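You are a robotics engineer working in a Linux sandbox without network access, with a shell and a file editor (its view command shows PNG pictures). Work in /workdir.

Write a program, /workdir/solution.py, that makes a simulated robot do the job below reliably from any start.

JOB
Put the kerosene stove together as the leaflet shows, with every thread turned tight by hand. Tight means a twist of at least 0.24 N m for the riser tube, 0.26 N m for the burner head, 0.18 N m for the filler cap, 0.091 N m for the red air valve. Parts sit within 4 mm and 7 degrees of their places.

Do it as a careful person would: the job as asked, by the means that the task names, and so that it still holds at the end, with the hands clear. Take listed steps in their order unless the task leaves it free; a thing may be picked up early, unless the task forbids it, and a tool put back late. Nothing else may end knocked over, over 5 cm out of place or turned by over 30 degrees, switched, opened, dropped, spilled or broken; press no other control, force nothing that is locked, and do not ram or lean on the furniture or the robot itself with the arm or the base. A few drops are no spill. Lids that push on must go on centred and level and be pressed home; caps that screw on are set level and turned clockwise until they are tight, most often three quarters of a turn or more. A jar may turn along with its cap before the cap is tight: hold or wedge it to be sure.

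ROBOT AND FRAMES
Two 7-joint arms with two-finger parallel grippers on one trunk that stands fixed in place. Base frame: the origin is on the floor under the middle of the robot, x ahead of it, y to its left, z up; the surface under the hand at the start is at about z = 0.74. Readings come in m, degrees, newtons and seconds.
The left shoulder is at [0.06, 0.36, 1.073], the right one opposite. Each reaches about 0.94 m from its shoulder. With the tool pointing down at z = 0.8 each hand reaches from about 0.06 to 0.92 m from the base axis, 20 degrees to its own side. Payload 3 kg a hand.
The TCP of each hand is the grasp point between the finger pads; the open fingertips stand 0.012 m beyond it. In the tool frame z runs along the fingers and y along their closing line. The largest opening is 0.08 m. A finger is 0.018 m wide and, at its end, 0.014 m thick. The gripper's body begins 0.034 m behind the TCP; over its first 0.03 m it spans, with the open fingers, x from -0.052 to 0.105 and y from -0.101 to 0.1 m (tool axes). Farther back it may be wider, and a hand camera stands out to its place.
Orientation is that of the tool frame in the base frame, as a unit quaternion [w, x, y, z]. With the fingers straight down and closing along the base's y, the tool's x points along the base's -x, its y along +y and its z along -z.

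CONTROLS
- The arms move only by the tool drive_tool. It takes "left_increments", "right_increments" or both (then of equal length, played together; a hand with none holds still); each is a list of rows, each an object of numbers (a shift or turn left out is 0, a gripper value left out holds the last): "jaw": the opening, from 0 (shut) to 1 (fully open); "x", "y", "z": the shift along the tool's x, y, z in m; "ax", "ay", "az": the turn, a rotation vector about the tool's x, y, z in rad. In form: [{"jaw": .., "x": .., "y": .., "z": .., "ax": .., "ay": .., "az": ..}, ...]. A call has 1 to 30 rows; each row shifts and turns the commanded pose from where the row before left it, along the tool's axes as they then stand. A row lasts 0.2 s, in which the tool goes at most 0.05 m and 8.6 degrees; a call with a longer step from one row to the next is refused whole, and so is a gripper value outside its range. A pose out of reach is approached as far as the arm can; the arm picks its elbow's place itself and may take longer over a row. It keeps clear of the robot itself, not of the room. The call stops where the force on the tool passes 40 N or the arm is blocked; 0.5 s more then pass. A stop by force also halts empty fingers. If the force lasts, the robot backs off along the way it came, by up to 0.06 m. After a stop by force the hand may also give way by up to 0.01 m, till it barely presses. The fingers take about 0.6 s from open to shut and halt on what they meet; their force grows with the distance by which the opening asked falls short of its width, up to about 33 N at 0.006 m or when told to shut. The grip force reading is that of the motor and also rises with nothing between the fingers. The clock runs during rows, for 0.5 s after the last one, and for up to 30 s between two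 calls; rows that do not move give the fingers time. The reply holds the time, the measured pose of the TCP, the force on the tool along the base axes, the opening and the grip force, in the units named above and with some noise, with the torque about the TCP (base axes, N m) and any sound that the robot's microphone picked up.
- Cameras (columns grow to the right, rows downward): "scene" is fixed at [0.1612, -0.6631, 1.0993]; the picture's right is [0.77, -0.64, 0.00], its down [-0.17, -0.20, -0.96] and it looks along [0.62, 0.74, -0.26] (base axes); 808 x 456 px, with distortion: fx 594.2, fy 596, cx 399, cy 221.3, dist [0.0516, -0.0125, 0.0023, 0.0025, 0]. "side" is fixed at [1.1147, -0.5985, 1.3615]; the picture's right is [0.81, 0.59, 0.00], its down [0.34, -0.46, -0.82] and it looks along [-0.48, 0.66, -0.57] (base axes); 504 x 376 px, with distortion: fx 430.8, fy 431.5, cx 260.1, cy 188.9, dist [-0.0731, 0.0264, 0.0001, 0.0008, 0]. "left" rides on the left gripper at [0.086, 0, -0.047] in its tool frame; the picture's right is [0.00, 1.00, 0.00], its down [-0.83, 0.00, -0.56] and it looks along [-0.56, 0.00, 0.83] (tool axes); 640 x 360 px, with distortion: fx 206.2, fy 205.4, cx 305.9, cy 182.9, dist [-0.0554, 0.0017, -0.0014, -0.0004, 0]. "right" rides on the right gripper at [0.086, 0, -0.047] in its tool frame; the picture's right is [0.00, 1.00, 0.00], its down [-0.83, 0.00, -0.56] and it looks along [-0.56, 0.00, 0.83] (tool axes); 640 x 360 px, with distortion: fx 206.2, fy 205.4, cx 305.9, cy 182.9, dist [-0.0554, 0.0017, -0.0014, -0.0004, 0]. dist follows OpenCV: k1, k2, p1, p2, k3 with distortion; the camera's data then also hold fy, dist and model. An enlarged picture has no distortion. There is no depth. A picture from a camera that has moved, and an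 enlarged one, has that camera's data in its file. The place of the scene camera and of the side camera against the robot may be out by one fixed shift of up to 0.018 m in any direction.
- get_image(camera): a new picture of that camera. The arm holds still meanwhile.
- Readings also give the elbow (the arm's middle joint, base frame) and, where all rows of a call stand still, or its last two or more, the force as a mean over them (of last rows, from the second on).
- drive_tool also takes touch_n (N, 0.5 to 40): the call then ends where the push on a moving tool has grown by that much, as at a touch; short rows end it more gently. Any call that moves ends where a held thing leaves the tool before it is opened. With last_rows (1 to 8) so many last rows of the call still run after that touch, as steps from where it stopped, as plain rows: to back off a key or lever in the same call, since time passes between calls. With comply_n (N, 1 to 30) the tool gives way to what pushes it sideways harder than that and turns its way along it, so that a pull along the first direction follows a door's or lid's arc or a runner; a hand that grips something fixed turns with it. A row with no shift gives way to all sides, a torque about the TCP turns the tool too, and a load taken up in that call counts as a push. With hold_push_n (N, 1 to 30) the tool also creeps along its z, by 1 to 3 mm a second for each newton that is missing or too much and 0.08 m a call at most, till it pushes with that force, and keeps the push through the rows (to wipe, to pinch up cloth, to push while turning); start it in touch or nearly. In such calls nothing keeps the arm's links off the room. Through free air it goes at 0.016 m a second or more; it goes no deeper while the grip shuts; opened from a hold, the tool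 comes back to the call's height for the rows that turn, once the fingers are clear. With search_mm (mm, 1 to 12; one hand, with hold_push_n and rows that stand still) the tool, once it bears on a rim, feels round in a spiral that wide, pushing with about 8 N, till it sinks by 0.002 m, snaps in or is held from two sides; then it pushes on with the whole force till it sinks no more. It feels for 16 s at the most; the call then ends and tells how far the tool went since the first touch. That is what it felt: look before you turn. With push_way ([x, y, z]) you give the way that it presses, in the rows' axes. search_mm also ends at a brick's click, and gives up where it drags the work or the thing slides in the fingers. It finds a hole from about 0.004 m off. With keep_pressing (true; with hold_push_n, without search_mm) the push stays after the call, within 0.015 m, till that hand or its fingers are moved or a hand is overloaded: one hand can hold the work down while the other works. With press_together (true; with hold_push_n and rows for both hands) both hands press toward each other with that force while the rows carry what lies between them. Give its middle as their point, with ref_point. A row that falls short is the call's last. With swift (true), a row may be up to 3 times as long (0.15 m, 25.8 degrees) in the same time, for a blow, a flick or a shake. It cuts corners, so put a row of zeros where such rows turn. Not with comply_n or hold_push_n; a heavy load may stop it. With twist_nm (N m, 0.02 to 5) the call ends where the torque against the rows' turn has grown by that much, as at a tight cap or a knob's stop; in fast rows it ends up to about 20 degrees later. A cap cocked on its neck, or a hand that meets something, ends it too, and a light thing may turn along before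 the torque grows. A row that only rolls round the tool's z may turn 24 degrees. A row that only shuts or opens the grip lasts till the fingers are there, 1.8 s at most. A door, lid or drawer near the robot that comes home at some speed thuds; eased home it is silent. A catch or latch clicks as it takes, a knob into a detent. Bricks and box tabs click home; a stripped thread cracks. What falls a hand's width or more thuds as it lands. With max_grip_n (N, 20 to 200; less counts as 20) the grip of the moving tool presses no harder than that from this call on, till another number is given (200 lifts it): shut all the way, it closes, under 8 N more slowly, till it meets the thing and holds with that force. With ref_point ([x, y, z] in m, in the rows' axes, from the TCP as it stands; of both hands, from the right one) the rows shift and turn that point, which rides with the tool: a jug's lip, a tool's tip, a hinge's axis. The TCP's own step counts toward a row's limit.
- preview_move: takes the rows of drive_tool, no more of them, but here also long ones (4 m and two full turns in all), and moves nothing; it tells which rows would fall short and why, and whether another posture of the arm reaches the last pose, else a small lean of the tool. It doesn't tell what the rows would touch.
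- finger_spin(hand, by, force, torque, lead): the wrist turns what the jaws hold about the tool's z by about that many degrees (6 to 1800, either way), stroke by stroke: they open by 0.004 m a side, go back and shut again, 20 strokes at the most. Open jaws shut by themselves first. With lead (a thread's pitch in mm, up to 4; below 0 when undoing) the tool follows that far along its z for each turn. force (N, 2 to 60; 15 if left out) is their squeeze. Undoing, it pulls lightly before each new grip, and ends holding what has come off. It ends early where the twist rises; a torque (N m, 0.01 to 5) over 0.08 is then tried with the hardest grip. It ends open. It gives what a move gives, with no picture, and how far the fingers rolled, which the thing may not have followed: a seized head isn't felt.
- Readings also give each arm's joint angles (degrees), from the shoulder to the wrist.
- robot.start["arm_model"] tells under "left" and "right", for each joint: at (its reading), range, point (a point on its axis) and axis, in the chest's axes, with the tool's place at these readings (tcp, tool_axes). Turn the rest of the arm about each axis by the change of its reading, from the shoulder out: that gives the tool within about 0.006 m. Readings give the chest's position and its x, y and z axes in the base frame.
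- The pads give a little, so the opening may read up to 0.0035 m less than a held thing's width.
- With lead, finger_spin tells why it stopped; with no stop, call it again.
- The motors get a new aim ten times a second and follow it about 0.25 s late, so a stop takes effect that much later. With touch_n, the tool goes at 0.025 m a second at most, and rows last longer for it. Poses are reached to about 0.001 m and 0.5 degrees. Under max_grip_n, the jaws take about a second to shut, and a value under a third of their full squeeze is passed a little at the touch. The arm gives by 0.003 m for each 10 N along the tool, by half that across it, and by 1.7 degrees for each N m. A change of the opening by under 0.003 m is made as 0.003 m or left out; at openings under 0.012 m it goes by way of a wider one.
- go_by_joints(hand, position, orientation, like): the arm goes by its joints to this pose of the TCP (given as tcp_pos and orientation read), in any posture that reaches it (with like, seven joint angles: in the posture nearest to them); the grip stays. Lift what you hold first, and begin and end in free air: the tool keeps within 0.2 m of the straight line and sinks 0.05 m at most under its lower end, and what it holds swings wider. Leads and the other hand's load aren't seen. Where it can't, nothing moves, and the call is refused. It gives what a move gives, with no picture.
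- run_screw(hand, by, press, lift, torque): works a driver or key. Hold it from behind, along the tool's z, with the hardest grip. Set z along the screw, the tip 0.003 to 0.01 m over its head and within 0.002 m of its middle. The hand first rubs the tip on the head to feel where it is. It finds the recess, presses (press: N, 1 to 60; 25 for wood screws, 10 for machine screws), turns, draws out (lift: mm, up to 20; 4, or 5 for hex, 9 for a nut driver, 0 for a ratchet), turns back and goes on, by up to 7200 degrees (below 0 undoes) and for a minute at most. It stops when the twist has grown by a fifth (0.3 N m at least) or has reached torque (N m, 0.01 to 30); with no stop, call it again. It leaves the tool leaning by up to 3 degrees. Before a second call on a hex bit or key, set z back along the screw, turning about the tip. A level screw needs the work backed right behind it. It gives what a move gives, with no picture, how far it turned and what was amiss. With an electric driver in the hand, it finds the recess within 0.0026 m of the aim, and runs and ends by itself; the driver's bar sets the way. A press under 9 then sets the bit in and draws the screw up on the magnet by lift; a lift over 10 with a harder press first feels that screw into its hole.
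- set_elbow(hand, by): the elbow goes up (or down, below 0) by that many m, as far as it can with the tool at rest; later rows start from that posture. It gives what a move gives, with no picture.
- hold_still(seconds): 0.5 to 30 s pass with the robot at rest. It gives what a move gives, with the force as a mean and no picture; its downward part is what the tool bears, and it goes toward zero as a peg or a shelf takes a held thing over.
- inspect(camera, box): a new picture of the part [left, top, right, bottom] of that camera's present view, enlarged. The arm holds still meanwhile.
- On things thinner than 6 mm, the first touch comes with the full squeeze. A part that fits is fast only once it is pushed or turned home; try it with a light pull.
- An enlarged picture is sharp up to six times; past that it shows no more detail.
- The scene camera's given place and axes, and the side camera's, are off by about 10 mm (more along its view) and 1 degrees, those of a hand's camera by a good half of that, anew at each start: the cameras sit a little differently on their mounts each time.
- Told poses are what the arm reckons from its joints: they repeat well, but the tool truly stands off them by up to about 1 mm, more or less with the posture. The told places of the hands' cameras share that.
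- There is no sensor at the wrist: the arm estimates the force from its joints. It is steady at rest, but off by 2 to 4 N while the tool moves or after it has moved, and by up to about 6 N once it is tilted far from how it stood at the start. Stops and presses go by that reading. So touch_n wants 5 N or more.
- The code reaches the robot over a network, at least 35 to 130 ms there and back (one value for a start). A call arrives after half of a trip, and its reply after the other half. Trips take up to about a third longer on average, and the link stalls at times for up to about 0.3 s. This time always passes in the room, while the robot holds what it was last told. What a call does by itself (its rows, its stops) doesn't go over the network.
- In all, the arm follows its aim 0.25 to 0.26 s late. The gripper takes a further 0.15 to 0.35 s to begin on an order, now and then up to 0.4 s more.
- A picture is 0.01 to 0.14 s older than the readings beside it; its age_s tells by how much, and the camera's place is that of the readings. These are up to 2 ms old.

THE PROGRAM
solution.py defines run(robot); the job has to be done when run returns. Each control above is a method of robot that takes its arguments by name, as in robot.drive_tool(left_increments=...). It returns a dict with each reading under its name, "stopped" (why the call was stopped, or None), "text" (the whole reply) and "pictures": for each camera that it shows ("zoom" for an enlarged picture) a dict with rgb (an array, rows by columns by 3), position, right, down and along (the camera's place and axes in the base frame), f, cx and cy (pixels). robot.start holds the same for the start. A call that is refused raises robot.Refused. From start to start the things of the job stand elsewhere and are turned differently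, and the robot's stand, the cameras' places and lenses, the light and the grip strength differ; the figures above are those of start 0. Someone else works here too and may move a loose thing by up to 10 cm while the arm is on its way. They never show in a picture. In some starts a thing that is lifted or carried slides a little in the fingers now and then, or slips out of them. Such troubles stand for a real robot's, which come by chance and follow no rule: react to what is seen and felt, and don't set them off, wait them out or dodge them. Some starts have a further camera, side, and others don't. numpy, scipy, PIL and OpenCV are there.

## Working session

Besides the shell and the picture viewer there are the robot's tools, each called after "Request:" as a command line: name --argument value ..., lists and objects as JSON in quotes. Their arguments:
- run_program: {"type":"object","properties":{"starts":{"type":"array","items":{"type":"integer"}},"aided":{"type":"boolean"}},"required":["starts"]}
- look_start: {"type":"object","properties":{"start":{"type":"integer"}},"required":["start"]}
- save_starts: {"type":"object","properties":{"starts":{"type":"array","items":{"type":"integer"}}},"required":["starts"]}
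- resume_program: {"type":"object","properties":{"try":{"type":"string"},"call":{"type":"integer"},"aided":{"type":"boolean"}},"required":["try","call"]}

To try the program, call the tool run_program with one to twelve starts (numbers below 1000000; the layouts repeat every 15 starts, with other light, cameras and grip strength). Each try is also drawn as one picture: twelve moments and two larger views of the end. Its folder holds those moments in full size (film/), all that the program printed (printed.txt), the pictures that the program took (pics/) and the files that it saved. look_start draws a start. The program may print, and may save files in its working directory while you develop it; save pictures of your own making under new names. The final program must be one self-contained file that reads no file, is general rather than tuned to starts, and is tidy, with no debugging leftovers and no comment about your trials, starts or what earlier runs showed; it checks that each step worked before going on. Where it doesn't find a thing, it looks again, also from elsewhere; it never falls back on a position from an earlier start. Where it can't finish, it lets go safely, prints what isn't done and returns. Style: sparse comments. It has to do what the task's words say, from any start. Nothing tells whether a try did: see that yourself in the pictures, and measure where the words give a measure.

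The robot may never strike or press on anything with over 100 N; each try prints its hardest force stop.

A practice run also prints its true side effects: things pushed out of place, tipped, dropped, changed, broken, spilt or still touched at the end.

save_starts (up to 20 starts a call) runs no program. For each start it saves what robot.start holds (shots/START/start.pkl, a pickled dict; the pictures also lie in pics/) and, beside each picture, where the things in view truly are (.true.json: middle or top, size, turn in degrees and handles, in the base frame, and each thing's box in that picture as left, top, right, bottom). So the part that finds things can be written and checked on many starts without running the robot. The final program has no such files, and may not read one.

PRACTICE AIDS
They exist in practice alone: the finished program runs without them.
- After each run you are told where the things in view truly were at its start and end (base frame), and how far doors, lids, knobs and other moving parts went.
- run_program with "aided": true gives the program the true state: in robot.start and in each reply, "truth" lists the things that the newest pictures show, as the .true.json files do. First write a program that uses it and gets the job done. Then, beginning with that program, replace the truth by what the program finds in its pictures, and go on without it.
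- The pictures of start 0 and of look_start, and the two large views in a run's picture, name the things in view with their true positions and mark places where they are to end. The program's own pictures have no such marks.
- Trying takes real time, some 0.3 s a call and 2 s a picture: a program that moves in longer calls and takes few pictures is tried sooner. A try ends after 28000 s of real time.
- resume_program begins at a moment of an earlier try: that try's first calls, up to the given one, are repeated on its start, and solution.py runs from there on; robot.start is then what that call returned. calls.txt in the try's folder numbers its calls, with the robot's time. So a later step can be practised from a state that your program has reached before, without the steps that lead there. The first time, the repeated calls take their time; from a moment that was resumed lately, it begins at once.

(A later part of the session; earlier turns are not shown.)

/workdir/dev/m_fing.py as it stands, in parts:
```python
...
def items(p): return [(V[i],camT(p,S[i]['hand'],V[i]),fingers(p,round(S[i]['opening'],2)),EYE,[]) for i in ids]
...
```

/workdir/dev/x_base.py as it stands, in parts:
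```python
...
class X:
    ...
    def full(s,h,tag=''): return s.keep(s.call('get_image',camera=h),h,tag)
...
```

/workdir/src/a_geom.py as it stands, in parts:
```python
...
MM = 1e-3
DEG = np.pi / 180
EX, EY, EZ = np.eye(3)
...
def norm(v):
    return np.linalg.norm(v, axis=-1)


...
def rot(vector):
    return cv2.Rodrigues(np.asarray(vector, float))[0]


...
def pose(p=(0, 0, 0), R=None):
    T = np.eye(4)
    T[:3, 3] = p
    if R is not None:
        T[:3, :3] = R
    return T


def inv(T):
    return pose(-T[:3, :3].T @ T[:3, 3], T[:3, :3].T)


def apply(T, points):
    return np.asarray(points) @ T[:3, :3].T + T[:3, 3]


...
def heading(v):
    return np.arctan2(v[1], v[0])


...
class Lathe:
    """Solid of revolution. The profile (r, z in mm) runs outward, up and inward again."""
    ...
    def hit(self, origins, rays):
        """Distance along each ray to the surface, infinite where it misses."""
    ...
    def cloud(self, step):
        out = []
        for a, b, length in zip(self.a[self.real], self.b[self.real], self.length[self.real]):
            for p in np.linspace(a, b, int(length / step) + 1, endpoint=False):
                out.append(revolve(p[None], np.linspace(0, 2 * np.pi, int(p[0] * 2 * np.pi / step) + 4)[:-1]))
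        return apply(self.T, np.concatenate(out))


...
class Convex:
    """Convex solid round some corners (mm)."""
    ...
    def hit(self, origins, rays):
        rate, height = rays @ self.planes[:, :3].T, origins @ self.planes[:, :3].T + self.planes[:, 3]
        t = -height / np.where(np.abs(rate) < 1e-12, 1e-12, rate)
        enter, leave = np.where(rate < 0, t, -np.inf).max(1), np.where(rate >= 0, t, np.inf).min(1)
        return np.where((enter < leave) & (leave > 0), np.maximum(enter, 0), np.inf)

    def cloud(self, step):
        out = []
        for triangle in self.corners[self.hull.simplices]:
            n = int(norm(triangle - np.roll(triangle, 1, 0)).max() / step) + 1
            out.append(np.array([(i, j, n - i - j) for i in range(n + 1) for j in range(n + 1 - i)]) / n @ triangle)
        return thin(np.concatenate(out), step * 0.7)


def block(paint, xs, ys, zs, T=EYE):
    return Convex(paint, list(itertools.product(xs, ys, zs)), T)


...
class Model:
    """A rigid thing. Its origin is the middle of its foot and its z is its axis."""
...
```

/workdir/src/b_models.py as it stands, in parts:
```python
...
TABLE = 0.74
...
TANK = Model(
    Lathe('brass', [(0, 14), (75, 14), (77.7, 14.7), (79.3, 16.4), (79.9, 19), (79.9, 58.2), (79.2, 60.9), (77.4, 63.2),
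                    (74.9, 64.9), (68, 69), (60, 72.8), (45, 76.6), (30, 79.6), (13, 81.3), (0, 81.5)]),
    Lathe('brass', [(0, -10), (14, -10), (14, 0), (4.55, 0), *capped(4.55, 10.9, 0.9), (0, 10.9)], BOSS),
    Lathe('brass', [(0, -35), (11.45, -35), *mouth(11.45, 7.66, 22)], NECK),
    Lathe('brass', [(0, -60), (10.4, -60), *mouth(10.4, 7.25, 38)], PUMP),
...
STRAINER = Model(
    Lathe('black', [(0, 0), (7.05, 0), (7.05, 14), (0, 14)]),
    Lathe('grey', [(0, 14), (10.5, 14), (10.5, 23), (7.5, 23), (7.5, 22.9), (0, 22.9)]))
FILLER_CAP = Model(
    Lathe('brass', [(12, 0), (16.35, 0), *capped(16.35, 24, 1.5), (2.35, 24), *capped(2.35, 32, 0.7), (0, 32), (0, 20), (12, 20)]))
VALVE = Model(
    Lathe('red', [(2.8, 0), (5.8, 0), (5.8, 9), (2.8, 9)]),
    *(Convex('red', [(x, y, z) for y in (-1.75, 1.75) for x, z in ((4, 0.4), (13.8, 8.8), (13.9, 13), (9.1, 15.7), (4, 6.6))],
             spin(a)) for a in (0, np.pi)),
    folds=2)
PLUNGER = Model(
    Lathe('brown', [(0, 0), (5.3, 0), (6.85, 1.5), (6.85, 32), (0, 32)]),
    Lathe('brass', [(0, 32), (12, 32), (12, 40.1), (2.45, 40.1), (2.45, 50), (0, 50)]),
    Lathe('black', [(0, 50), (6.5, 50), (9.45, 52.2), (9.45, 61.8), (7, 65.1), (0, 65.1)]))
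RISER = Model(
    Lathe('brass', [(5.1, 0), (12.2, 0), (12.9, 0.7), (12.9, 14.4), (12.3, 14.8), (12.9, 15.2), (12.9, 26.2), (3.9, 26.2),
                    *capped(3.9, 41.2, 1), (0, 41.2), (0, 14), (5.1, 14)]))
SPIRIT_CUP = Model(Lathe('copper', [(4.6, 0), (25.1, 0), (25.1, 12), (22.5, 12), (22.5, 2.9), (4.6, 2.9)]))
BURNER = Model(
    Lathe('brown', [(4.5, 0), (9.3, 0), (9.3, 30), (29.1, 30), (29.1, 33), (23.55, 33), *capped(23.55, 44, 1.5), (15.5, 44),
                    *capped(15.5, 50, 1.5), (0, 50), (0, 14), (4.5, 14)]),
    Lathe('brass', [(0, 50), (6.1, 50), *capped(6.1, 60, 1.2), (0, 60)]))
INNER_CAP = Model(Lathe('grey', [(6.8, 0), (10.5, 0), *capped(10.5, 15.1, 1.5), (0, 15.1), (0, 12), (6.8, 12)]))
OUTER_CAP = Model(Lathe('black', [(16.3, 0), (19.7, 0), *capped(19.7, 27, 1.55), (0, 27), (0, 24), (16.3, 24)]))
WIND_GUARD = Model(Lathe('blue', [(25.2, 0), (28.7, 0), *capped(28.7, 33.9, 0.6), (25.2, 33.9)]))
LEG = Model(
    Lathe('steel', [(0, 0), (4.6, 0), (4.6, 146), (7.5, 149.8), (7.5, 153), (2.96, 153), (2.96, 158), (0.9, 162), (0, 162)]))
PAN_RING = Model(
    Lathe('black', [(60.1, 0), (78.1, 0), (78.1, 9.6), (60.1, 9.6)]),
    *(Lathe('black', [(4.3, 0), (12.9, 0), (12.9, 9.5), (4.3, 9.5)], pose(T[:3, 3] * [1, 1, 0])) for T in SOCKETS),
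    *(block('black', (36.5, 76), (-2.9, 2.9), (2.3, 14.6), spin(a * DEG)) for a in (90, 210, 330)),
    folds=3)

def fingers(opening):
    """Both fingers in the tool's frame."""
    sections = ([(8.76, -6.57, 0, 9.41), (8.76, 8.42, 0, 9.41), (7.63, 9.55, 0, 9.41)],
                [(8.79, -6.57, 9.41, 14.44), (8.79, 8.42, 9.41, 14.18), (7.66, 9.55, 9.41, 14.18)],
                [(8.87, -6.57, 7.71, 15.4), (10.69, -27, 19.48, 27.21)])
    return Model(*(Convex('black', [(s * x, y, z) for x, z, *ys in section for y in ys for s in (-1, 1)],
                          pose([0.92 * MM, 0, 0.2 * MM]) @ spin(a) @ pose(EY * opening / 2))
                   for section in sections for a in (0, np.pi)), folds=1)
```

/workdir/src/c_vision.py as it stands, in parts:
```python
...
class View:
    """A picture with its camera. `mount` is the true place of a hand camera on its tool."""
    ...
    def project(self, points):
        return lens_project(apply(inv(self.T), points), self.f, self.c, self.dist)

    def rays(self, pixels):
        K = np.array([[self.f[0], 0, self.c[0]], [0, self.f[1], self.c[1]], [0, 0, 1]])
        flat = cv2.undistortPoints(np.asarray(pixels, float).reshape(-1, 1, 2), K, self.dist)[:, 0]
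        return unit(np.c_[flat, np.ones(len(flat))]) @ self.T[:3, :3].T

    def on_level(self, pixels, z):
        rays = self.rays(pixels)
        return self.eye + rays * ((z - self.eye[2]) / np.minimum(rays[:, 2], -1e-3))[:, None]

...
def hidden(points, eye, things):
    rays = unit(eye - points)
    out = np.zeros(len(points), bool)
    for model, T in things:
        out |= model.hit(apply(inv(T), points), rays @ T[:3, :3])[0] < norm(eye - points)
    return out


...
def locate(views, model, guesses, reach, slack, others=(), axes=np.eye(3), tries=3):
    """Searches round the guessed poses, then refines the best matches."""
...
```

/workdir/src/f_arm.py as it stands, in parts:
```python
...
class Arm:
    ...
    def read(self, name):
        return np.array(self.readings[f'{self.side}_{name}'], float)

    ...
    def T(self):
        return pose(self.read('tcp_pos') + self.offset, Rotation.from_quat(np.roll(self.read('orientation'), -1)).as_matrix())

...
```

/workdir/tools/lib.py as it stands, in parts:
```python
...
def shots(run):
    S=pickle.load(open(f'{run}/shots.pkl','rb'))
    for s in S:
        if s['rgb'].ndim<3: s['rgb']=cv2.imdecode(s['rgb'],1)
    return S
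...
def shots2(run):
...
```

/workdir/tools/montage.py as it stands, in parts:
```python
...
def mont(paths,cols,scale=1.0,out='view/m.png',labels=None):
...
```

Request:
run_program --starts '[16,17,18,19,20,21,22,29]' --aided true

```text
start 16: the program ran to its end; ended at 38 s after 48 calls; force stops 0; side effects: none; picture: runs/008_start16/film.png
truly, at the start (base frame, m): stove tank middle [0.673, -0.028, 0.798], turned -6.0 degrees; fuel strainer middle [0.662, 0.118, 0.751], turned 45.0 degrees; pump plunger middle [0.836, -0.446, 0.772], turned -157.0 degrees; copper spirit cup middle [0.816, -0.046, 0.746], turned -155.0 degrees; inner flame cap middle [0.586, -0.222, 0.747], turned 35.0 degrees; outer flame cap middle [0.655, -0.267, 0.753], turned 172.0 degrees; wind guard middle [0.73, -0.197, 0.757], turned 87.0 degrees; stove leg middle [0.812, -0.214, 0.828], turned -91.0 degrees; stove leg middle [0.811, -0.259, 0.828], turned -91.0 degrees; stove leg middle [0.81, -0.304, 0.828], turned -91.0 degrees; pan ring middle [0.78, 0.297, 0.747], turned -47.0 degrees; filler cap middle [0.813, 0.041, 0.756], turned 152.0 degrees; red air valve middle [0.806, 0.119, 0.746], turned -84.0 degrees; riser tube middle [0.595, -0.278, 0.753], turned -106.0 degrees; burner head middle [0.862, -0.148, 0.77], turned 82.0 degrees
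truly, at the end (base frame, m): stove tank middle [0.673, -0.028, 0.798], turned -6.0 degrees; fuel strainer middle [0.662, 0.118, 0.751], turned 45.0 degrees; pump plunger middle [0.836, -0.446, 0.772], turned -157.0 degrees; copper spirit cup middle [0.816, -0.046, 0.746], turned -155.0 degrees; inner flame cap middle [0.586, -0.222, 0.747], turned 35.0 degrees; outer flame cap middle [0.655, -0.267, 0.753], turned 172.0 degrees; wind guard middle [0.73, -0.197, 0.757], turned 87.0 degrees; stove leg middle [0.812, -0.214, 0.828], turned -91.0 degrees; stove leg middle [0.811, -0.259, 0.828], turned -91.0 degrees; stove leg middle [0.81, -0.304, 0.828], turned -91.0 degrees; pan ring middle [0.78, 0.297, 0.747], turned -47.0 degrees; filler cap middle [0.813, 0.041, 0.756], turned 152.0 degrees; red air valve middle [0.806, 0.119, 0.746], turned -84.0 degrees; riser tube middle [0.595, -0.278, 0.753], turned -106.0 degrees; burner head middle [0.862, -0.148, 0.77], turned 82.0 degrees

start 17: the program ran to its end; ended at 40 s after 48 calls; force stops 0; side effects: none; picture: runs/008_start17/film.png
truly, at the start (base frame, m): stove tank middle [0.701, 0.05, 0.798], turned -90.0 degrees; fuel strainer middle [0.77, 0.179, 0.751], turned -147.0 degrees; pump plunger middle [0.656, -0.107, 0.772], turned 53.0 degrees; copper spirit cup middle [0.73, -0.184, 0.746], turned -166.0 degrees; inner flame cap middle [0.764, -0.252, 0.747], turned 66.0 degrees; outer flame cap middle [0.762, -0.081, 0.753], turned -53.0 degrees; wind guard middle [0.848, -0.368, 0.757], turned -40.0 degrees; stove leg middle [0.876, -0.079, 0.828], turned -99.0 degrees; stove leg middle [0.868, -0.124, 0.828], turned -99.0 degrees; stove leg middle [0.861, -0.168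, 0.828], turned -99.0 degrees; pan ring middle [0.777, 0.476, 0.747], turned 71.0 degrees; filler cap middle [0.632, 0.214, 0.756], turned -179.0 degrees; red air valve middle [0.841, 0.201, 0.746], turned -77.0 degrees; riser tube middle [0.581, 0.202, 0.753], turned -111.0 degrees; burner head middle [0.652, -0.229, 0.77], turned 1.0 degrees
truly, at the end (base frame, m): stove tank middle [0.701, 0.05, 0.798], turned -90.0 degrees; fuel strainer middle [0.77, 0.179, 0.751], turned -147.0 degrees; pump plunger middle [0.656, -0.107, 0.772], turned 53.0 degrees; copper spirit cup middle [0.73, -0.184, 0.746], turned -166.0 degrees; inner flame cap middle [0.764, -0.252, 0.747], turned 66.0 degrees; outer flame cap middle [0.762, -0.081, 0.753], turned -53.0 degrees; wind guard middle [0.848, -0.368, 0.757], turned -40.0 degrees; stove leg middle [0.876, -0.079, 0.828], turned -99.0 degrees; stove leg middle [0.868, -0.124, 0.828], turned -99.0 degrees; stove leg middle [0.861, -0.168, 0.828], turned -99.0 degrees; pan ring middle [0.777, 0.476, 0.747], turned 71.0 degrees; filler cap middle [0.632, 0.214, 0.756], turned -179.0 degrees; red air valve middle [0.841, 0.201, 0.746], turned -77.0 degrees; riser tube middle [0.581, 0.202, 0.753], turned -111.0 degrees; burner head middle [0.652, -0.229, 0.77], turned 1.0 degrees

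start 18: the program ran to its end; ended at 42 s after 49 calls; force stops 0; side effects: none; picture: runs/008_start18/film.png
truly, at the start (base frame, m): stove tank middle [0.812, 0.169, 0.798], turned -13.0 degrees; fuel strainer middle [0.62, 0.252, 0.751], turned -51.0 degrees; pump plunger middle [0.861, 0.006, 0.772], turned -130.0 degrees; copper spirit cup middle [0.616, -0.074, 0.746], turned -108.0 degrees; inner flame cap middle [0.82, -0.404, 0.747], turned -100.0 degrees; outer flame cap middle [0.627, 0.007, 0.753], turned 139.0 degrees; wind guard middle [0.734, -0.06, 0.757], turned -43.0 degrees; stove leg middle [0.82, -0.095, 0.828], turned -90.0 degrees; stove leg middle [0.82, -0.14, 0.828], turned -90.0 degrees; stove leg middle [0.82, -0.185, 0.828], turned -90.0 degrees; pan ring middle [0.78, 0.455, 0.747], turned 43.0 degrees; filler cap middle [0.674, 0.069, 0.756], turned 174.0 degrees; red air valve middle [0.602, 0.097, 0.746], turned 92.0 degrees; riser tube middle [0.709, -0.296, 0.753], turned -180.0 degrees; burner head middle [0.9, -0.12, 0.77], turned -82.0 degrees; parts block middle [0.82, -0.195, 0.753], turned -90.0 degrees
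truly, at the end (base frame, m): stove tank middle [0.812, 0.169, 0.798], turned -13.0 degrees; fuel strainer middle [0.62, 0.252, 0.751], turned -51.0 degrees; pump plunger middle [0.861, 0.006, 0.772], turned -130.0 degrees; copper spirit cup middle [0.616, -0.074, 0.746], turned -108.0 degrees; inner flame cap middle [0.82, -0.404, 0.747], turned -100.0 degrees; outer flame cap middle [0.627, 0.007, 0.753], turned 139.0 degrees; wind guard middle [0.734, -0.06, 0.757], turned -43.0 degrees; stove leg middle [0.82, -0.095, 0.828], turned -90.0 degrees; stove leg middle [0.82, -0.14, 0.828], turned -90.0 degrees; stove leg middle [0.82, -0.185, 0.828], turned -90.0 degrees; pan ring middle [0.78, 0.455, 0.747], turned 43.0 degrees; filler cap middle [0.674, 0.069, 0.756], turned 174.0 degrees; red air valve middle [0.602, 0.097, 0.746], turned 92.0 degrees; riser tube middle [0.709, -0.296, 0.753], turned -180.0 degrees; burner head middle [0.9, -0.12, 0.77], turned -82.0 degrees

start 19: the program ran to its end; ended at 37 s after 49 calls; force stops 0; side effects: none; picture: runs/008_start19/film.png
truly, at the start (base frame, m): stove tank middle [0.661, 0.106, 0.798], turned -89.0 degrees; fuel strainer middle [0.696, 0.362, 0.751], turned -28.0 degrees; pump plunger middle [0.729, -0.266, 0.772], turned 8.0 degrees; copper spirit cup middle [0.726, -0.36, 0.746], turned 50.0 degrees; inner flame cap middle [0.661, -0.077, 0.747], turned 74.0 degrees; outer flame cap middle [0.842, 0.198, 0.753], turned 95.0 degrees; wind guard middle [0.591, -0.221, 0.757], turned 178.0 degrees; stove leg middle [0.841, -0.105, 0.828], turned -98.0 degrees; stove leg middle [0.834, -0.149, 0.828], turned -98.0 degrees; stove leg middle [0.828, -0.194, 0.828],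 turned -98.0 degrees; pan ring middle [0.849, 0.457, 0.747], turned -66.0 degrees; filler cap middle [0.845, 0.13, 0.756], turned -2.0 degrees; red air valve middle [0.694, 0.259, 0.746], turned -124.0 degrees; riser tube middle [0.659, -0.134, 0.753], turned -48.0 degrees; burner head middle [0.883, 0.003, 0.77], turned 129.0 degrees; parts block middle [0.826, -0.204, 0.753], turned -98.0 degrees
truly, at the end (base frame, m): stove tank middle [0.661, 0.106, 0.798], turned -89.0 degrees; fuel strainer middle [0.696, 0.362, 0.751], turned -28.0 degrees; pump plunger middle [0.729, -0.266, 0.772], turned 8.0 degrees; copper spirit cup middle [0.726, -0.36, 0.746], turned 50.0 degrees; inner flame cap middle [0.661, -0.077, 0.747], turned 74.0 degrees; outer flame cap middle [0.842, 0.198, 0.753], turned 95.0 degrees; wind guard middle [0.591, -0.221, 0.757], turned 178.0 degrees; stove leg middle [0.841, -0.105, 0.828], turned -98.0 degrees; stove leg middle [0.834, -0.149, 0.828], turned -98.0 degrees; stove leg middle [0.828, -0.194, 0.828], turned -98.0 degrees; pan ring middle [0.849, 0.457, 0.747], turned -66.0 degrees; filler cap middle [0.845, 0.13, 0.756], turned -2.0 degrees; red air valve middle [0.694, 0.259, 0.746], turned -124.0 degrees; riser tube middle [0.659, -0.134, 0.753], turned -48.0 degrees; burner head middle [0.883, 0.003, 0.77], turned 129.0 degrees

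start 20: the program ran to its end; ended at 38 s after 48 calls; force stops 0; side effects: none; picture: runs/008_start20/film.png
truly, at the start (base frame, m): stove tank middle [0.69, -0.045, 0.798], turned -2.0 degrees; fuel strainer middle [0.642, 0.355, 0.751], turned 36.0 degrees; pump plunger middle [0.706, -0.397, 0.772], turned -104.0 degrees; copper spirit cup middle [0.59, -0.199, 0.746], turned -43.0 degrees; inner flame cap middle [0.807, -0.16, 0.747], turned -90.0 degrees; outer flame cap middle [0.906, -0.118, 0.753], turned 154.0 degrees; wind guard middle [0.61, -0.391, 0.757], turned 67.0 degrees; stove leg middle [0.8, -0.238, 0.828], turned -93.0 degrees; stove leg middle [0.797, -0.283, 0.828], turned -93.0 degrees; stove leg middle [0.795, -0.328, 0.828], turned -93.0 degrees; pan ring middle [0.836, 0.347, 0.747], turned -11.0 degrees; filler cap middle [0.861, 0.035, 0.756], turned -93.0 degrees; red air valve middle [0.567, 0.336, 0.746], turned -75.0 degrees; riser tube middle [0.715, -0.27, 0.753], turned 10.0 degrees; burner head middle [0.803, -0.481, 0.77], turned 79.0 degrees; parts block middle [0.795, -0.338, 0.753], turned -93.0 degrees
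truly, at the end (base frame, m): stove tank middle [0.69, -0.045, 0.798], turned -2.0 degrees; fuel strainer middle [0.642, 0.355, 0.751], turned 36.0 degrees; pump plunger middle [0.706, -0.397, 0.772], turned -104.0 degrees; copper spirit cup middle [0.59, -0.199, 0.746], turned -43.0 degrees; inner flame cap middle [0.807, -0.16, 0.747], turned -90.0 degrees; outer flame cap middle [0.906, -0.118, 0.753], turned 154.0 degrees; wind guard middle [0.61, -0.391, 0.757], turned 67.0 degrees; stove leg middle [0.8, -0.238, 0.828], turned -93.0 degrees; stove leg middle [0.797, -0.283, 0.828], turned -93.0 degrees; stove leg middle [0.795, -0.328, 0.828], turned -93.0 degrees; pan ring middle [0.836, 0.347, 0.747], turned -11.0 degrees; filler cap middle [0.861, 0.035, 0.756], turned -93.0 degrees; red air valve middle [0.567, 0.336, 0.746], turned -75.0 degrees; riser tube middle [0.715, -0.27, 0.753], turned 10.0 degrees; burner head middle [0.803, -0.481, 0.77], turned 79.0 degrees

start 21: the program ran to its end; ended at 38 s after 48 calls; force stops 0; side effects: none; picture: runs/008_start21/film.png
truly, at the start (base frame, m): stove tank middle [0.618, 0.041, 0.796], turned 164.0 degrees; fuel strainer middle [0.599, 0.281, 0.751], turned 13.0 degrees; pump plunger middle [0.951, -0.335, 0.772], turned -61.0 degrees; copper spirit cup middle [0.607, -0.37, 0.746], turned 113.0 degrees; inner flame cap middle [0.837, 0.069, 0.747], turned -143.0 degrees; outer flame cap middle [0.706, -0.185, 0.753], turned 36.0 degrees; wind guard middle [0.603, -0.226, 0.757], turned 114.0 degrees; stove leg middle [0.792, -0.077, 0.828], turned -68.0 degrees; stove leg middle [0.809, -0.119, 0.828], turned -68.0 degrees; stove leg middle [0.826, -0.161, 0.828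], turned -68.0 degrees; pan ring middle [0.75, 0.283, 0.747], turned 86.0 degrees; filler cap middle [0.832, 0.134, 0.756], turned 59.0 degrees; red air valve middle [0.617, 0.42, 0.746], turned 97.0 degrees; riser tube middle [0.701, -0.271, 0.753], turned -52.0 degrees; burner head middle [0.841, -0.357, 0.77], turned 75.0 degrees; parts block middle [0.83, -0.17, 0.753], turned -68.0 degrees
truly, at the end (base frame, m): stove tank middle [0.618, 0.041, 0.796], turned 164.0 degrees; fuel strainer middle [0.599, 0.281, 0.751], turned 13.0 degrees; pump plunger middle [0.951, -0.335, 0.772], turned -61.0 degrees; copper spirit cup middle [0.607, -0.37, 0.746], turned 113.0 degrees; inner flame cap middle [0.837, 0.069, 0.747], turned -143.0 degrees; outer flame cap middle [0.706, -0.185, 0.753], turned 36.0 degrees; wind guard middle [0.603, -0.226, 0.757], turned 114.0 degrees; stove leg middle [0.792, -0.077, 0.828], turned -68.0 degrees; stove leg middle [0.809, -0.119, 0.828], turned -68.0 degrees; stove leg middle [0.826, -0.161, 0.828], turned -68.0 degrees; pan ring middle [0.75, 0.283, 0.747], turned 86.0 degrees; filler cap middle [0.832, 0.134, 0.756], turned 59.0 degrees; red air valve middle [0.617, 0.42, 0.746], turned 97.0 degrees; riser tube middle [0.701, -0.271, 0.753], turned -52.0 degrees; burner head middle [0.841, -0.357, 0.77], turned 75.0 degrees

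start 22: the program ran to its end; ended at 37 s after 48 calls; force stops 0; side effects: none; picture: runs/008_start22/film.png
truly, at the start (base frame, m): stove tank middle [0.751, 0.192, 0.798], turned 175.0 degrees; fuel strainer middle [0.621, 0.173, 0.751], turned -176.0 degrees; pump plunger middle [0.694, 0.054, 0.772], turned -77.0 degrees; copper spirit cup middle [0.724, -0.234, 0.746], turned 177.0 degrees; inner flame cap middle [0.629, 0.02, 0.747], turned -93.0 degrees; outer flame cap middle [0.707, -0.029, 0.753], turned 59.0 degrees; wind guard middle [0.637, -0.188, 0.757], turned 128.0 degrees; stove leg middle [0.82, 0.005, 0.828], turned -90.0 degrees; stove leg middle [0.82, -0.04, 0.828], turned -90.0 degrees; stove leg middle [0.82, -0.085, 0.828], turned -90.0 degrees; pan ring middle [0.764, 0.432, 0.747], turned -95.0 degrees; filler cap middle [0.688, 0.597, 0.756], turned 112.0 degrees; red air valve middle [0.639, 0.486, 0.746], turned 78.0 degrees; riser tube middle [0.601, 0.245, 0.753], turned 53.0 degrees; burner head middle [0.919, -0.111, 0.77], turned 116.0 degrees; parts block middle [0.82, -0.095, 0.753], turned -90.0 degrees
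truly, at the end (base frame, m): stove tank middle [0.751, 0.192, 0.798], turned 175.0 degrees; fuel strainer middle [0.621, 0.173, 0.751], turned -176.0 degrees; pump plunger middle [0.694, 0.054, 0.772], turned -77.0 degrees; copper spirit cup middle [0.724, -0.234, 0.746], turned 177.0 degrees; inner flame cap middle [0.629, 0.02, 0.747], turned -93.0 degrees; outer flame cap middle [0.707, -0.029, 0.753], turned 59.0 degrees; wind guard middle [0.637, -0.188, 0.757], turned 128.0 degrees; stove leg middle [0.82, 0.005, 0.828], turned -90.0 degrees; stove leg middle [0.82, -0.04, 0.828], turned -90.0 degrees; stove leg middle [0.82, -0.085, 0.828], turned -90.0 degrees; pan ring middle [0.764, 0.432, 0.747], turned -95.0 degrees; filler cap middle [0.688, 0.597, 0.756], turned 112.0 degrees; red air valve middle [0.639, 0.486, 0.746], turned 78.0 degrees; riser tube middle [0.601, 0.245, 0.753], turned 53.0 degrees; burner head middle [0.919, -0.111, 0.77], turned 116.0 degrees

start 29: the program ran to its end; ended at 42 s after 49 calls; force stops 0; side effects: none; picture: runs/008_start29/film.png
truly, at the start (base frame, m): stove tank middle [0.745, 0.126, 0.798], turned 167.0 degrees; fuel strainer middle [0.568, 0.196, 0.751], turned 146.0 degrees; pump plunger middle [0.822, -0.013, 0.772], turned -56.0 degrees; copper spirit cup middle [0.76, -0.025, 0.746], turned 10.0 degrees; inner flame cap middle [0.639, -0.192, 0.747], turned -145.0 degrees; outer flame cap middle [0.609, -0.032, 0.753], turned 50.0 degrees; wind guard middle [0.664, -0.283, 0.757], turned -98.0 degrees; stove leg middle [0.82, -0.095, 0.828], turned -90.0 degrees; stove leg middle [0.82, -0.14, 0.828], turned -90.0 degrees; stove leg middle [0.82, -0.185, 0.828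], turned -90.0 degrees; pan ring middle [0.799, 0.359, 0.747], turned -92.0 degrees; filler cap middle [0.728, 0.521, 0.756], turned -38.0 degrees; red air valve middle [0.622, 0.319, 0.746], turned -82.0 degrees; riser tube middle [0.717, -0.212, 0.753], turned -150.0 degrees; burner head middle [0.879, -0.328, 0.764], turned 123.0 degrees; parts block middle [0.82, -0.195, 0.753], turned -90.0 degrees
truly, at the end (base frame, m): stove tank middle [0.745, 0.126, 0.798], turned 167.0 degrees; fuel strainer middle [0.568, 0.196, 0.751], turned 146.0 degrees; pump plunger middle [0.822, -0.013, 0.772], turned -56.0 degrees; copper spirit cup middle [0.76, -0.025, 0.746], turned 10.0 degrees; inner flame cap middle [0.639, -0.192, 0.747], turned -145.0 degrees; outer flame cap middle [0.609, -0.032, 0.753], turned 50.0 degrees; wind guard middle [0.664, -0.283, 0.757], turned -98.0 degrees; stove leg middle [0.82, -0.095, 0.828], turned -90.0 degrees; stove leg middle [0.82, -0.14, 0.828], turned -90.0 degrees; stove leg middle [0.82, -0.185, 0.828], turned -90.0 degrees; pan ring middle [0.799, 0.359, 0.747], turned -92.0 degrees; filler cap middle [0.728, 0.521, 0.756], turned -38.0 degrees; red air valve middle [0.622, 0.319, 0.746], turned -82.0 degrees; riser tube middle [0.717, -0.212, 0.753], turned -150.0 degrees; burner head middle [0.879, -0.328, 0.764], turned 123.0 degrees
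```

```bash
cd /workdir; cat tools/montage.py; cat > dev/v1.py <<'EOF'
exec(open('/workdir/tools/lib.py').read())
ims=[]
for r,k in((21,1),(21,2),(16,0),(17,3),(18,2),(29,1)):
    S=shots2(f'runs/008_start{r}'); F=[s for s in S if s['tag']=='full']; ims.append(F[k]['rgb'][:,:,::-1].copy())
mont(ims,2,1,'view/m.png')
for r in (16,17,18,19,20,21,22,29):
    S=shots2(f'runs/008_start{r}'); T={t['name']:t for s in S if s['truth'] for t in s['truth']}
    print(r,[ (n,t['centre'],t['size'],t['yaw'],t['tilt']) for n,t in T.items() if not any(w in n for w in 'stove strainer plunger cup cap guard ring valve riser burner block'.split())], T['stove tank']['foot_top_z'])
EOF
python3 dev/v1.py
```

```text
import sys,cv2,numpy as np
def mont(paths,cols,scale=1.0,out='view/m.png',labels=None):
    ims=[cv2.imread(p) if isinstance(p,str) else p for p in paths]
    ims=[cv2.resize(i,None,fx=scale,fy=scale,interpolation=cv2.INTER_AREA if scale<1 else cv2.INTER_CUBIC) for i in ims]
    h=max(i.shape[0] for i in ims);w=max(i.shape[1] for i in ims)
    rows=(len(ims)+cols-1)//cols
    M=np.zeros((rows*h,cols*w,3),np.uint8)
    for k,i in enumerate(ims):
        r,c=divmod(k,cols);M[r*h:r*h+i.shape[0],c*w:c*w+i.shape[1]]=i
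        t=labels[k] if labels else (paths[k][-28:] if isinstance(paths[k],str) else str(k))
        cv2.putText(M,t,(c*w+3,r*h+14),0,0.45,(0,255,255),1)
    cv2.imwrite(out,M)
if __name__=='__main__':
    mont(sys.argv[4:],int(sys.argv[2]),float(sys.argv[3]),sys.argv[1])
16 [] [0.74, 0.857]
17 [] [0.74, 0.857]
18 [] [0.74, 0.857]
19 [] [0.74, 0.857]
20 [] [0.74, 0.857]
21 [] [0.728, 0.864]
22 [] [0.74, 0.857]
29 [] [0.74, 0.857]
```

View /workdir/view/m.png

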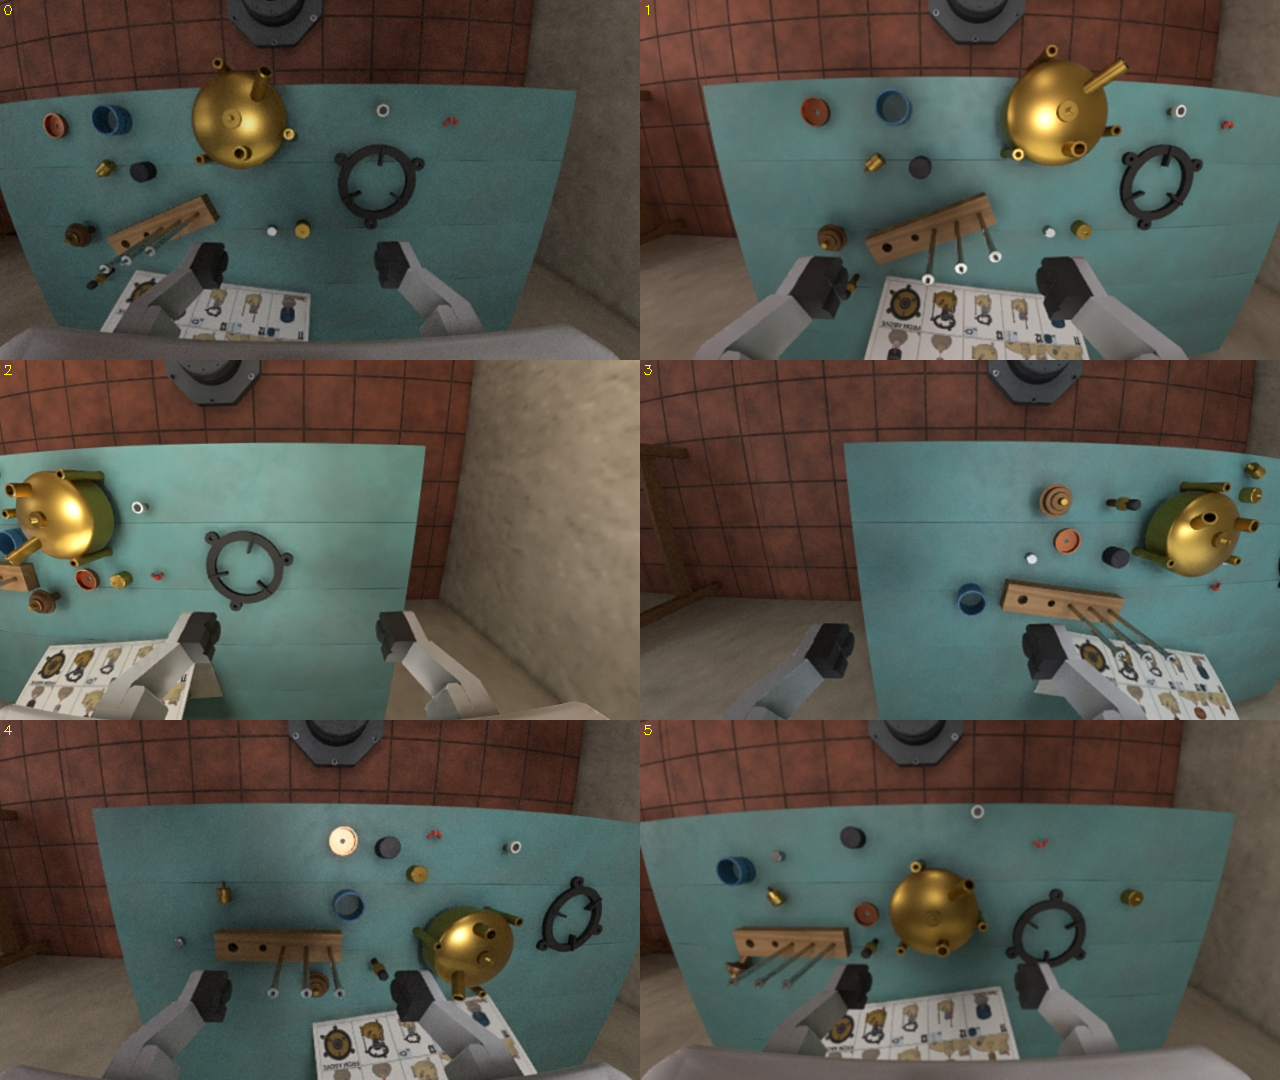

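```bash
cd /workdir; grep -rhoE '"name": "[^"]*"' shots/*/pics/*.true.json | sort | uniq -c; python3 - <<'EOF'
import glob,json,pickle
for n in range(15):
    for f in glob.glob(f'shots/{n}/pics/*.true.json'):
        for t in json.load(open(f))['things']:
            if 'leaf' in t['name'] or 'table' in t['name']: print(n,t)
S=pickle.load(open('runs/005_start13/shots.pkl','rb'))
print({t['name']:t for s in S if s.get('truth') for t in s['truth'] if 'leaf' in t['name'] or 'instr' in t['name']})
EOF
cat > dev/v1.py <<'EOF'
exec(open('/workdir/tools/lib.py').read())
ims=[]
for n in (0,2,3,4,7,9,12,10):
    d=pickle.load(open(f'shots/{n}/start.pkl','rb')); p=d['pictures'].get('side',d['pictures']['scene']) if n in(0,2,3) else d['pictures']['scene']
    ims.append(cv2.resize(p['rgb'][:,:,::-1],(420,270),interpolation=cv2.INTER_AREA))
S=shots2('runs/008_start18'); ims.append(cv2.resize([s for s in S if 'block' in s['tag']][0]['rgb'][:,:,::-1],(420,235)))
mont(ims,3,1,'view/m.png')
EOF
python3 dev/v1.py
```

```text
     60 "name": "burner head"
     60 "name": "copper spirit cup"
     60 "name": "filler cap"
     60 "name": "fuel strainer"
     60 "name": "inner flame cap"
     60 "name": "outer flame cap"
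     60 "name": "pan ring"
     40 "name": "parts block"
     60 "name": "pump plunger"
     60 "name": "red air valve"
     60 "name": "riser tube"
    180 "name": "stove leg"
     60 "name": "stove tank"
     60 "name": "wind guard"
{'kerosene stove leaflet': {'name': 'kerosene stove leaflet', 'centre': [1.061, -0.029, 0.873], 'size': [0.42, 0.193, 0.265], 'yaw': -90.0, 'tilt': 0, 'foot_top_z': [0.74, 1.005]}}
```

View /workdir/view/m.png

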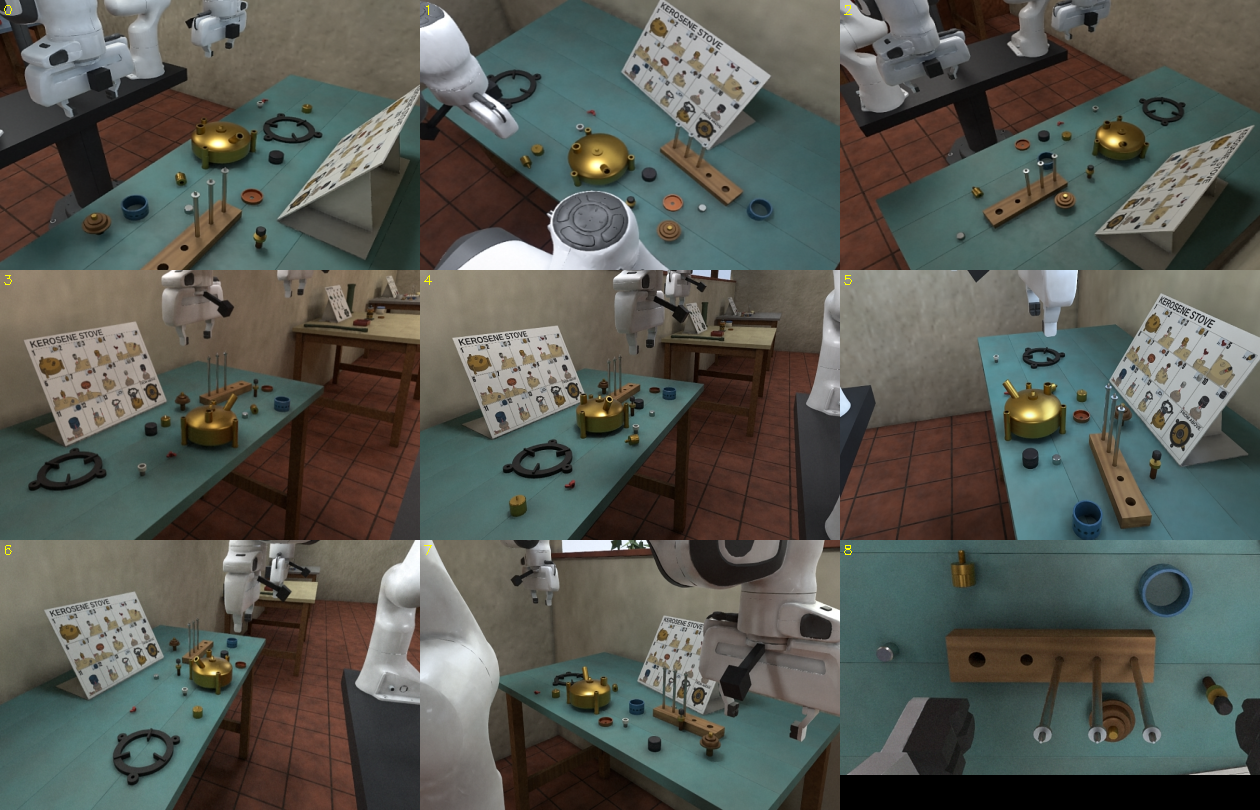

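```bash
cd /workdir; python3 - <<'EOF'
s=open('src/b_models.py').read()
s=s.replace('''

def fingers(opening):''','''SLOTS = [pose([x * MM, 0, 7 * MM]) for x in (-100, -55, -10)]
BLOCK = Model(
    block('wood', (-125, 125), (-30, 30), (0, 26)),
    *(Lathe('black', [(0, 25), (r, 25), (r, 26.1), (0, 26.1)], pose(EX * x * MM)) for x, r in ((35, 7.5), (92, 10.3))),
    folds=1)
LEAFLET = Model(
    Convex('paper', [(x, y, z) for y in (-210, 210) for x, z in ((0, 1.5), (2, 0), (191, 265), (193, 263.5))]),
    Convex('paper', [(x, y, z) for y in (-145, 145) for x, z in ((8, 0), (185, 0), (185, 2), (8, 2))]),
    folds=1)


def fingers(opening):''')
open('src/b_models.py','w').write(s)
EOF
cat > dev/labels.py <<'EOF'
exec(open('/workdir/tools/lib.py').read())
MODELS={'stove tank':TANK,'fuel strainer':STRAINER,'pump plunger':PLUNGER,'copper spirit cup':SPIRIT_CUP,'inner flame cap':INNER_CAP,'outer flame cap':OUTER_CAP,'wind guard':WIND_GUARD,'stove leg':LEG,'pan ring':PAN_RING,'filler cap':FILLER_CAP,'red air valve':VALVE,'riser tube':RISER,'burner head':BURNER,'parts block':BLOCK}
def guesses(t):
    m=MODELS[t['name']]; c=np.array(t['centre'])
    if t['tilt']>20: Rs=[rot(EZ*a)@rot(EX*t['tilt']*DEG) for a in np.arange(24)*15*DEG]
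    else: Rs=[rot(EZ*(t['yaw']*DEG+a)) for a in ((0,60*DEG,30*DEG,90*DEG) if m is PAN_RING else (0,))]
    return [pose(c-R@m.centre,R) for R in Rs]
if __name__=='__main__':
  out=[]
  for run in sorted(glob.glob('runs/008_*')):
    S=shots2(run); k=0; cur=None
    for i,s in enumerate(S):
        if s['tag']=='full': cur=s; used=set(); continue
        if s['tag'] not in MODELS: continue
        v=View(s,s['mount']); m=MODELS[s['tag']]
        ts=[t for t in cur['truth'] if t['name']==s['tag']]
        t=min(ts,key=lambda t:norm(v.project(np.array(t['centre']))-v.size/2))
        big=m in(TANK,PAN_RING)
        T,q=locate([v],m,guesses(t),[0.02 if big else 0.004]*2+[0],[0.005,0.005,0.001,.01,.01,0.15])
        out.append((run,i,s['tag'],T,q))
        if m in(VALVE,RISER,PAN_RING,BLOCK) or t['tilt']>3 or q<0.3: print(run[-2:],s['tag'],round(q,2),(apply(T,m.centre)-t['centre'])/MM,t['yaw'],round(heading(T[:3,0])/DEG),round(heading(T[:3,2])/DEG))
  pickle.dump(out,open('dev/labels.pkl','wb'))
EOF
time python3 dev/labels.py
```

```text
16 pan ring 0.78 [1.99 0.42 0.12] -47.0 -47 -44
16 red air valve 0.64 [ 2.32  0.51 -0.16] -84.0 -84 -174
16 riser tube 0.7 [ 1.56 -2.1  -0.04] -106.0 -16 -106
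16 parts block 0.78 [ 1.72 -2.01  1.33] -91.0 -91 179
17 pan ring 0.7 [ 0.67 -0.06  0.41] 71.0 71 -45
17 red air valve 0.63 [ 0.87 -0.03 -0.15] -77.0 -77 -167
17 riser tube 0.49 [ 0.04 -0.02 -1.26] -111.0 -20 -110
17 parts block 0.74 [ 0.11 -0.27  1.25] -99.0 -99 132
18 pan ring 0.67 [ 0.76  1.17 -0.14] 43.0 43 -48
18 red air valve 0.62 [ 0.72  1.22 -0.31] 92.0 92 2
18 parts block 0.67 [ 2.01 -0.9   0.93] -90.0 -90 130
18 riser tube 0.51 [ 2.53 -1.37  0.1 ] -180.0 -90 180
19 pan ring 0.73 [3.59 1.07 0.34] -66.0 -66 -108
19 red air valve 0.7 [ 2.13  0.77 -0.1 ] -124.0 -124 146
19 riser tube 0.62 [ 1.1  -0.31 -0.34] -48.0 42 -48
19 parts block 0.75 [ 1.64 -0.04  1.38] -98.0 -99 118
20 pan ring 0.75 [1.04 0.69 0.23] -11.0 -11 -88
20 red air valve 0.66 [ 0.37  0.36 -0.21] -75.0 -74 -164
20 riser tube 0.53 [ 0.41 -0.74 -0.38] 10.0 100 10
20 parts block 0.75 [0.29 1.1  0.82] -93.0 -93 144
21 pan ring 0.69 [ 1.96 -0.08  0.16] 86.0 86 -95
21 red air valve 0.72 [2.6  0.2  0.54] 97.0 97 7
21 stove tank 0.57 [ 1.42 -0.52 -1.67] 164.0 164 -164
21 riser tube 0.62 [ 0.43 -2.35 -0.95] -52.0 38 -52
21 parts block 0.73 [ 0.06 -1.09  0.43] -68.0 -68 155
22 pan ring 0.61 [0.94 1.92 0.38] -95.0 -95 -99
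22 red air valve 0.69 [-0.21  1.66  0.44] 78.0 78 -12
22 stove leg 0.2 [ 4.38 -0.29  0.02] -90.0 -90 100
22 riser tube 0.47 [-0.11  2.32 -0.34] 53.0 143 53
22 parts block 0.74 [2.7  0.02 1.48] -90.0 -90 162
29 pan ring 0.68 [0.81 1.2  0.27] -92.0 -92 -117
29 red air valve 0.62 [-0.18  1.17 -0.45] -82.0 -81 -171
29 riser tube 0.4 [ 2.33 -0.22 -1.16] -150.0 -60 -150
29 parts block 0.69 [2.42 1.11 0.87] -90.0 -90 133
29 burner head 0.4 [ 3.67  0.46 -0.05] 123.0 69 -21
real	0m26.158s
user	0m25.920s
sys	0m0.414s
```

```bash
cd /workdir; cat > dev/colors.py <<'EOF'
exec(open('dev/labels.py').read().split("if __name__")[0])
L=pickle.load(open('dev/labels.pkl','rb'))
def tones(rgb):
    r,g,b=cv2.split(np.log(cv2.GaussianBlur(rgb.astype(np.float32),(0,0),1.0)+6))
    return cv2.merge([(r+g+b)/3,r-g,b-g])
D={}; cache={}
for run,i,name,T,q in L:
    if run not in cache: cache={run:shots2(run)}
    S=cache[run]; j=max(k for k in range(i) if S[k]['tag']=='full')
    t=tones(S[j]['rgb']); m=(t[...,1]<-0.2)&(t[...,2]>-0.25)&(t[...,2]<0.2); ref=np.median(t[m],0)
    if i==j+1: print(run[-2:],ref,np.percentile(t[m]-ref,[2,98],axis=0).T.round(2).tolist())
    if q<0.35: continue
    v=View(S[i],S[i]['mount']); t=tones(v.rgb)-ref; mod=MODELS[name]
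    px=np.stack(np.meshgrid(np.arange(0,640,3),np.arange(0,358,3)),-1); Ti=inv(T)
    d,w=mod.hit(apply(Ti,v.eye),v.rays(px.reshape(-1,2))@T[:3,:3]); w=w.reshape(px.shape[:2])
    others=[(MODELS[n],TT) for r,k,n,TT,_ in L if r==run and k!=i]+[(fingers(0.08),v.tool)]
    for k,s in enumerate(mod.solids):
        mk=cv2.erode((w==k).astype('uint8'),np.ones((2,2),'uint8'))>0
        if not mk.any(): continue
        p=px[mk]; P=v.eye+v.rays(p)*d.reshape(w.shape)[mk][:,None]; p=p[~hidden(P,v.eye,others)]
        if len(p)==0: continue
        p=p[np.random.randint(len(p),size=max(1,int(150*mk.sum()/(w>=0).sum())))]
        D.setdefault(s.paint+('' if s.paint not in('grey','brown','black','brass') else ' '+name.split()[0]),[]).append(t[p[:,1],p[:,0]])
    far=cv2.dilate((w>=0).astype('uint8'),np.ones((3,3),'uint8'))==0; p=px[far]; p=p[np.random.randint(len(p),size=60)]
    P=v.on_level(p,TABLE+1e-4); p=p[~hidden(P,v.eye,[(Model(block('x',np.array([-1,1])*(m.cloud[:,0].max()*1e3+6),np.array([-1,1])*(m.cloud[:,1].max()*1e3+6),(-3,m.cloud[:,2].max()*1e3+6))),TT) for m,TT in others])&(P[:,0]>0.57)&(P[:,0]<0.88)]
    D.setdefault('table',[]).append(t[p[:,1],p[:,0]])
D={k:np.concatenate(v) for k,v in sorted(D.items())}; pickle.dump(D,open('dev/colors.pkl','wb'))
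ims=[]
for k,x in D.items():
    im=np.full((200,400,3),40,'uint8')
    for a in np.arange(-2,2.1,0.5):
        c=(110,)*3 if a==0 else (65,)*3
        for o in(0,200): cv2.line(im,(int(o+50+a*75),0),(int(o+50+a*75),200),c) if -0.6<a<2 else 0
        cv2.line(im,(0,int(55-a*75)),(200,int(55-a*75)),c); cv2.line(im,(200,int(90-a*50)),(400,int(90-a*50)),c)
    for l,u,v in x:
        cv2.circle(im,(int(50+u*75),int(55-v*75)),0,(0,255,0)); cv2.circle(im,(int(250+u*75),int(90-l*50)),0,(255,200,0))
    ims.append(im)
mont(ims,3,1,'view/m.png',list(D))
EOF
python3 dev/colors.py
```

```text
16 [ 4.83 -0.25 -0.08] [[-0.52, 0.23], [-0.07, 0.05], [-0.03, 0.02]]
16 [ 4.73 -0.27 -0.08] [[-0.45, 0.19], [-0.05, 0.06], [-0.02, 0.03]]
16 [ 4.88 -0.31 -0.05] [[-0.48, 0.19], [-0.06, 0.08], [-0.03, 0.02]]
16 [ 4.85 -0.3  -0.05] [[-0.47, 0.24], [-0.06, 0.08], [-0.03, 0.02]]
17 [ 4.58 -0.29 -0.01] [[-0.39, 0.2], [-0.05, 0.07], [-0.03, 0.02]]
17 [ 4.58 -0.3  -0.01] [[-0.29, 0.16], [-0.05, 0.07], [-0.02, 0.02]]
17 [ 4.64 -0.32 -0.01] [[-0.4, 0.15], [-0.06, 0.08], [-0.03, 0.02]]
17 [ 4.72 -0.31 -0.  ] [[-0.45, 0.16], [-0.06, 0.09], [-0.03, 0.02]]
18 [ 4.61 -0.26 -0.02] [[-0.62, 0.27], [-0.06, 0.06], [-0.04, 0.03]]
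18 [ 4.53 -0.28 -0.02] [[-0.42, 0.18], [-0.06, 0.06], [-0.03, 0.02]]
18 [ 4.51 -0.28 -0.02] [[-0.46, 0.27], [-0.07, 0.07], [-0.03, 0.02]]
18 [ 4.6  -0.28 -0.02] [[-0.47, 0.21], [-0.07, 0.07], [-0.03, 0.02]]
19 [ 4.54 -0.26 -0.04] [[-0.49, 0.32], [-0.06, 0.05], [-0.06, 0.03]]
19 [ 4.61 -0.27 -0.04] [[-0.41, 0.17], [-0.07, 0.06], [-0.05, 0.04]]
19 [ 4.64 -0.28 -0.  ] [[-0.43, 0.26], [-0.06, 0.07], [-0.05, 0.03]]
19 [ 4.69 -0.28 -0.  ] [[-0.36, 0.18], [-0.07, 0.07], [-0.05, 0.03]]
20 [ 4.55 -0.26 -0.05] [[-0.57, 0.26], [-0.06, 0.06], [-0.04, 0.03]]
20 [ 4.47 -0.27 -0.05] [[-0.44, 0.24], [-0.05, 0.06], [-0.03, 0.03]]
20 [ 4.63 -0.29 -0.04] [[-0.43, 0.2], [-0.07, 0.07], [-0.02, 0.03]]
20 [ 4.54 -0.29 -0.04] [[-0.52, 0.25], [-0.07, 0.07], [-0.03, 0.03]]
21 [ 4.37 -0.29 -0.03] [[-0.38, 0.25], [-0.06, 0.07], [-0.04, 0.03]]
21 [ 4.4  -0.3  -0.03] [[-0.36, 0.18], [-0.05, 0.07], [-0.03, 0.02]]
21 [ 4.68 -0.27 -0.03] [[-0.43, 0.19], [-0.06, 0.06], [-0.02, 0.02]]
21 [ 4.65 -0.27 -0.03] [[-0.43, 0.23], [-0.07, 0.06], [-0.02, 0.02]]
22 [ 4.42 -0.34  0.  ] [[-0.55, 0.23], [-0.06, 0.1], [-0.04, 0.03]]
22 [ 4.63 -0.34  0.  ] [[-0.48, 0.13], [-0.06, 0.1], [-0.03, 0.02]]
22 [ 4.42 -0.32 -0.02] [[-0.48, 0.3], [-0.07, 0.1], [-0.05, 0.03]]
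29 [ 4.34 -0.27 -0.04] [[-0.5, 0.3], [-0.06, 0.06], [-0.04, 0.02]]
29 [ 4.55 -0.28 -0.04] [[-0.42, 0.18], [-0.05, 0.07], [-0.02, 0.02]]
29 [ 4.65 -0.31 -0.01] [[-0.53, 0.26], [-0.07, 0.09], [-0.03, 0.02]]
29 [ 4.62 -0.31 -0.  ] [[-0.53, 0.19], [-0.07, 0.09], [-0.04, 0.02]]
```

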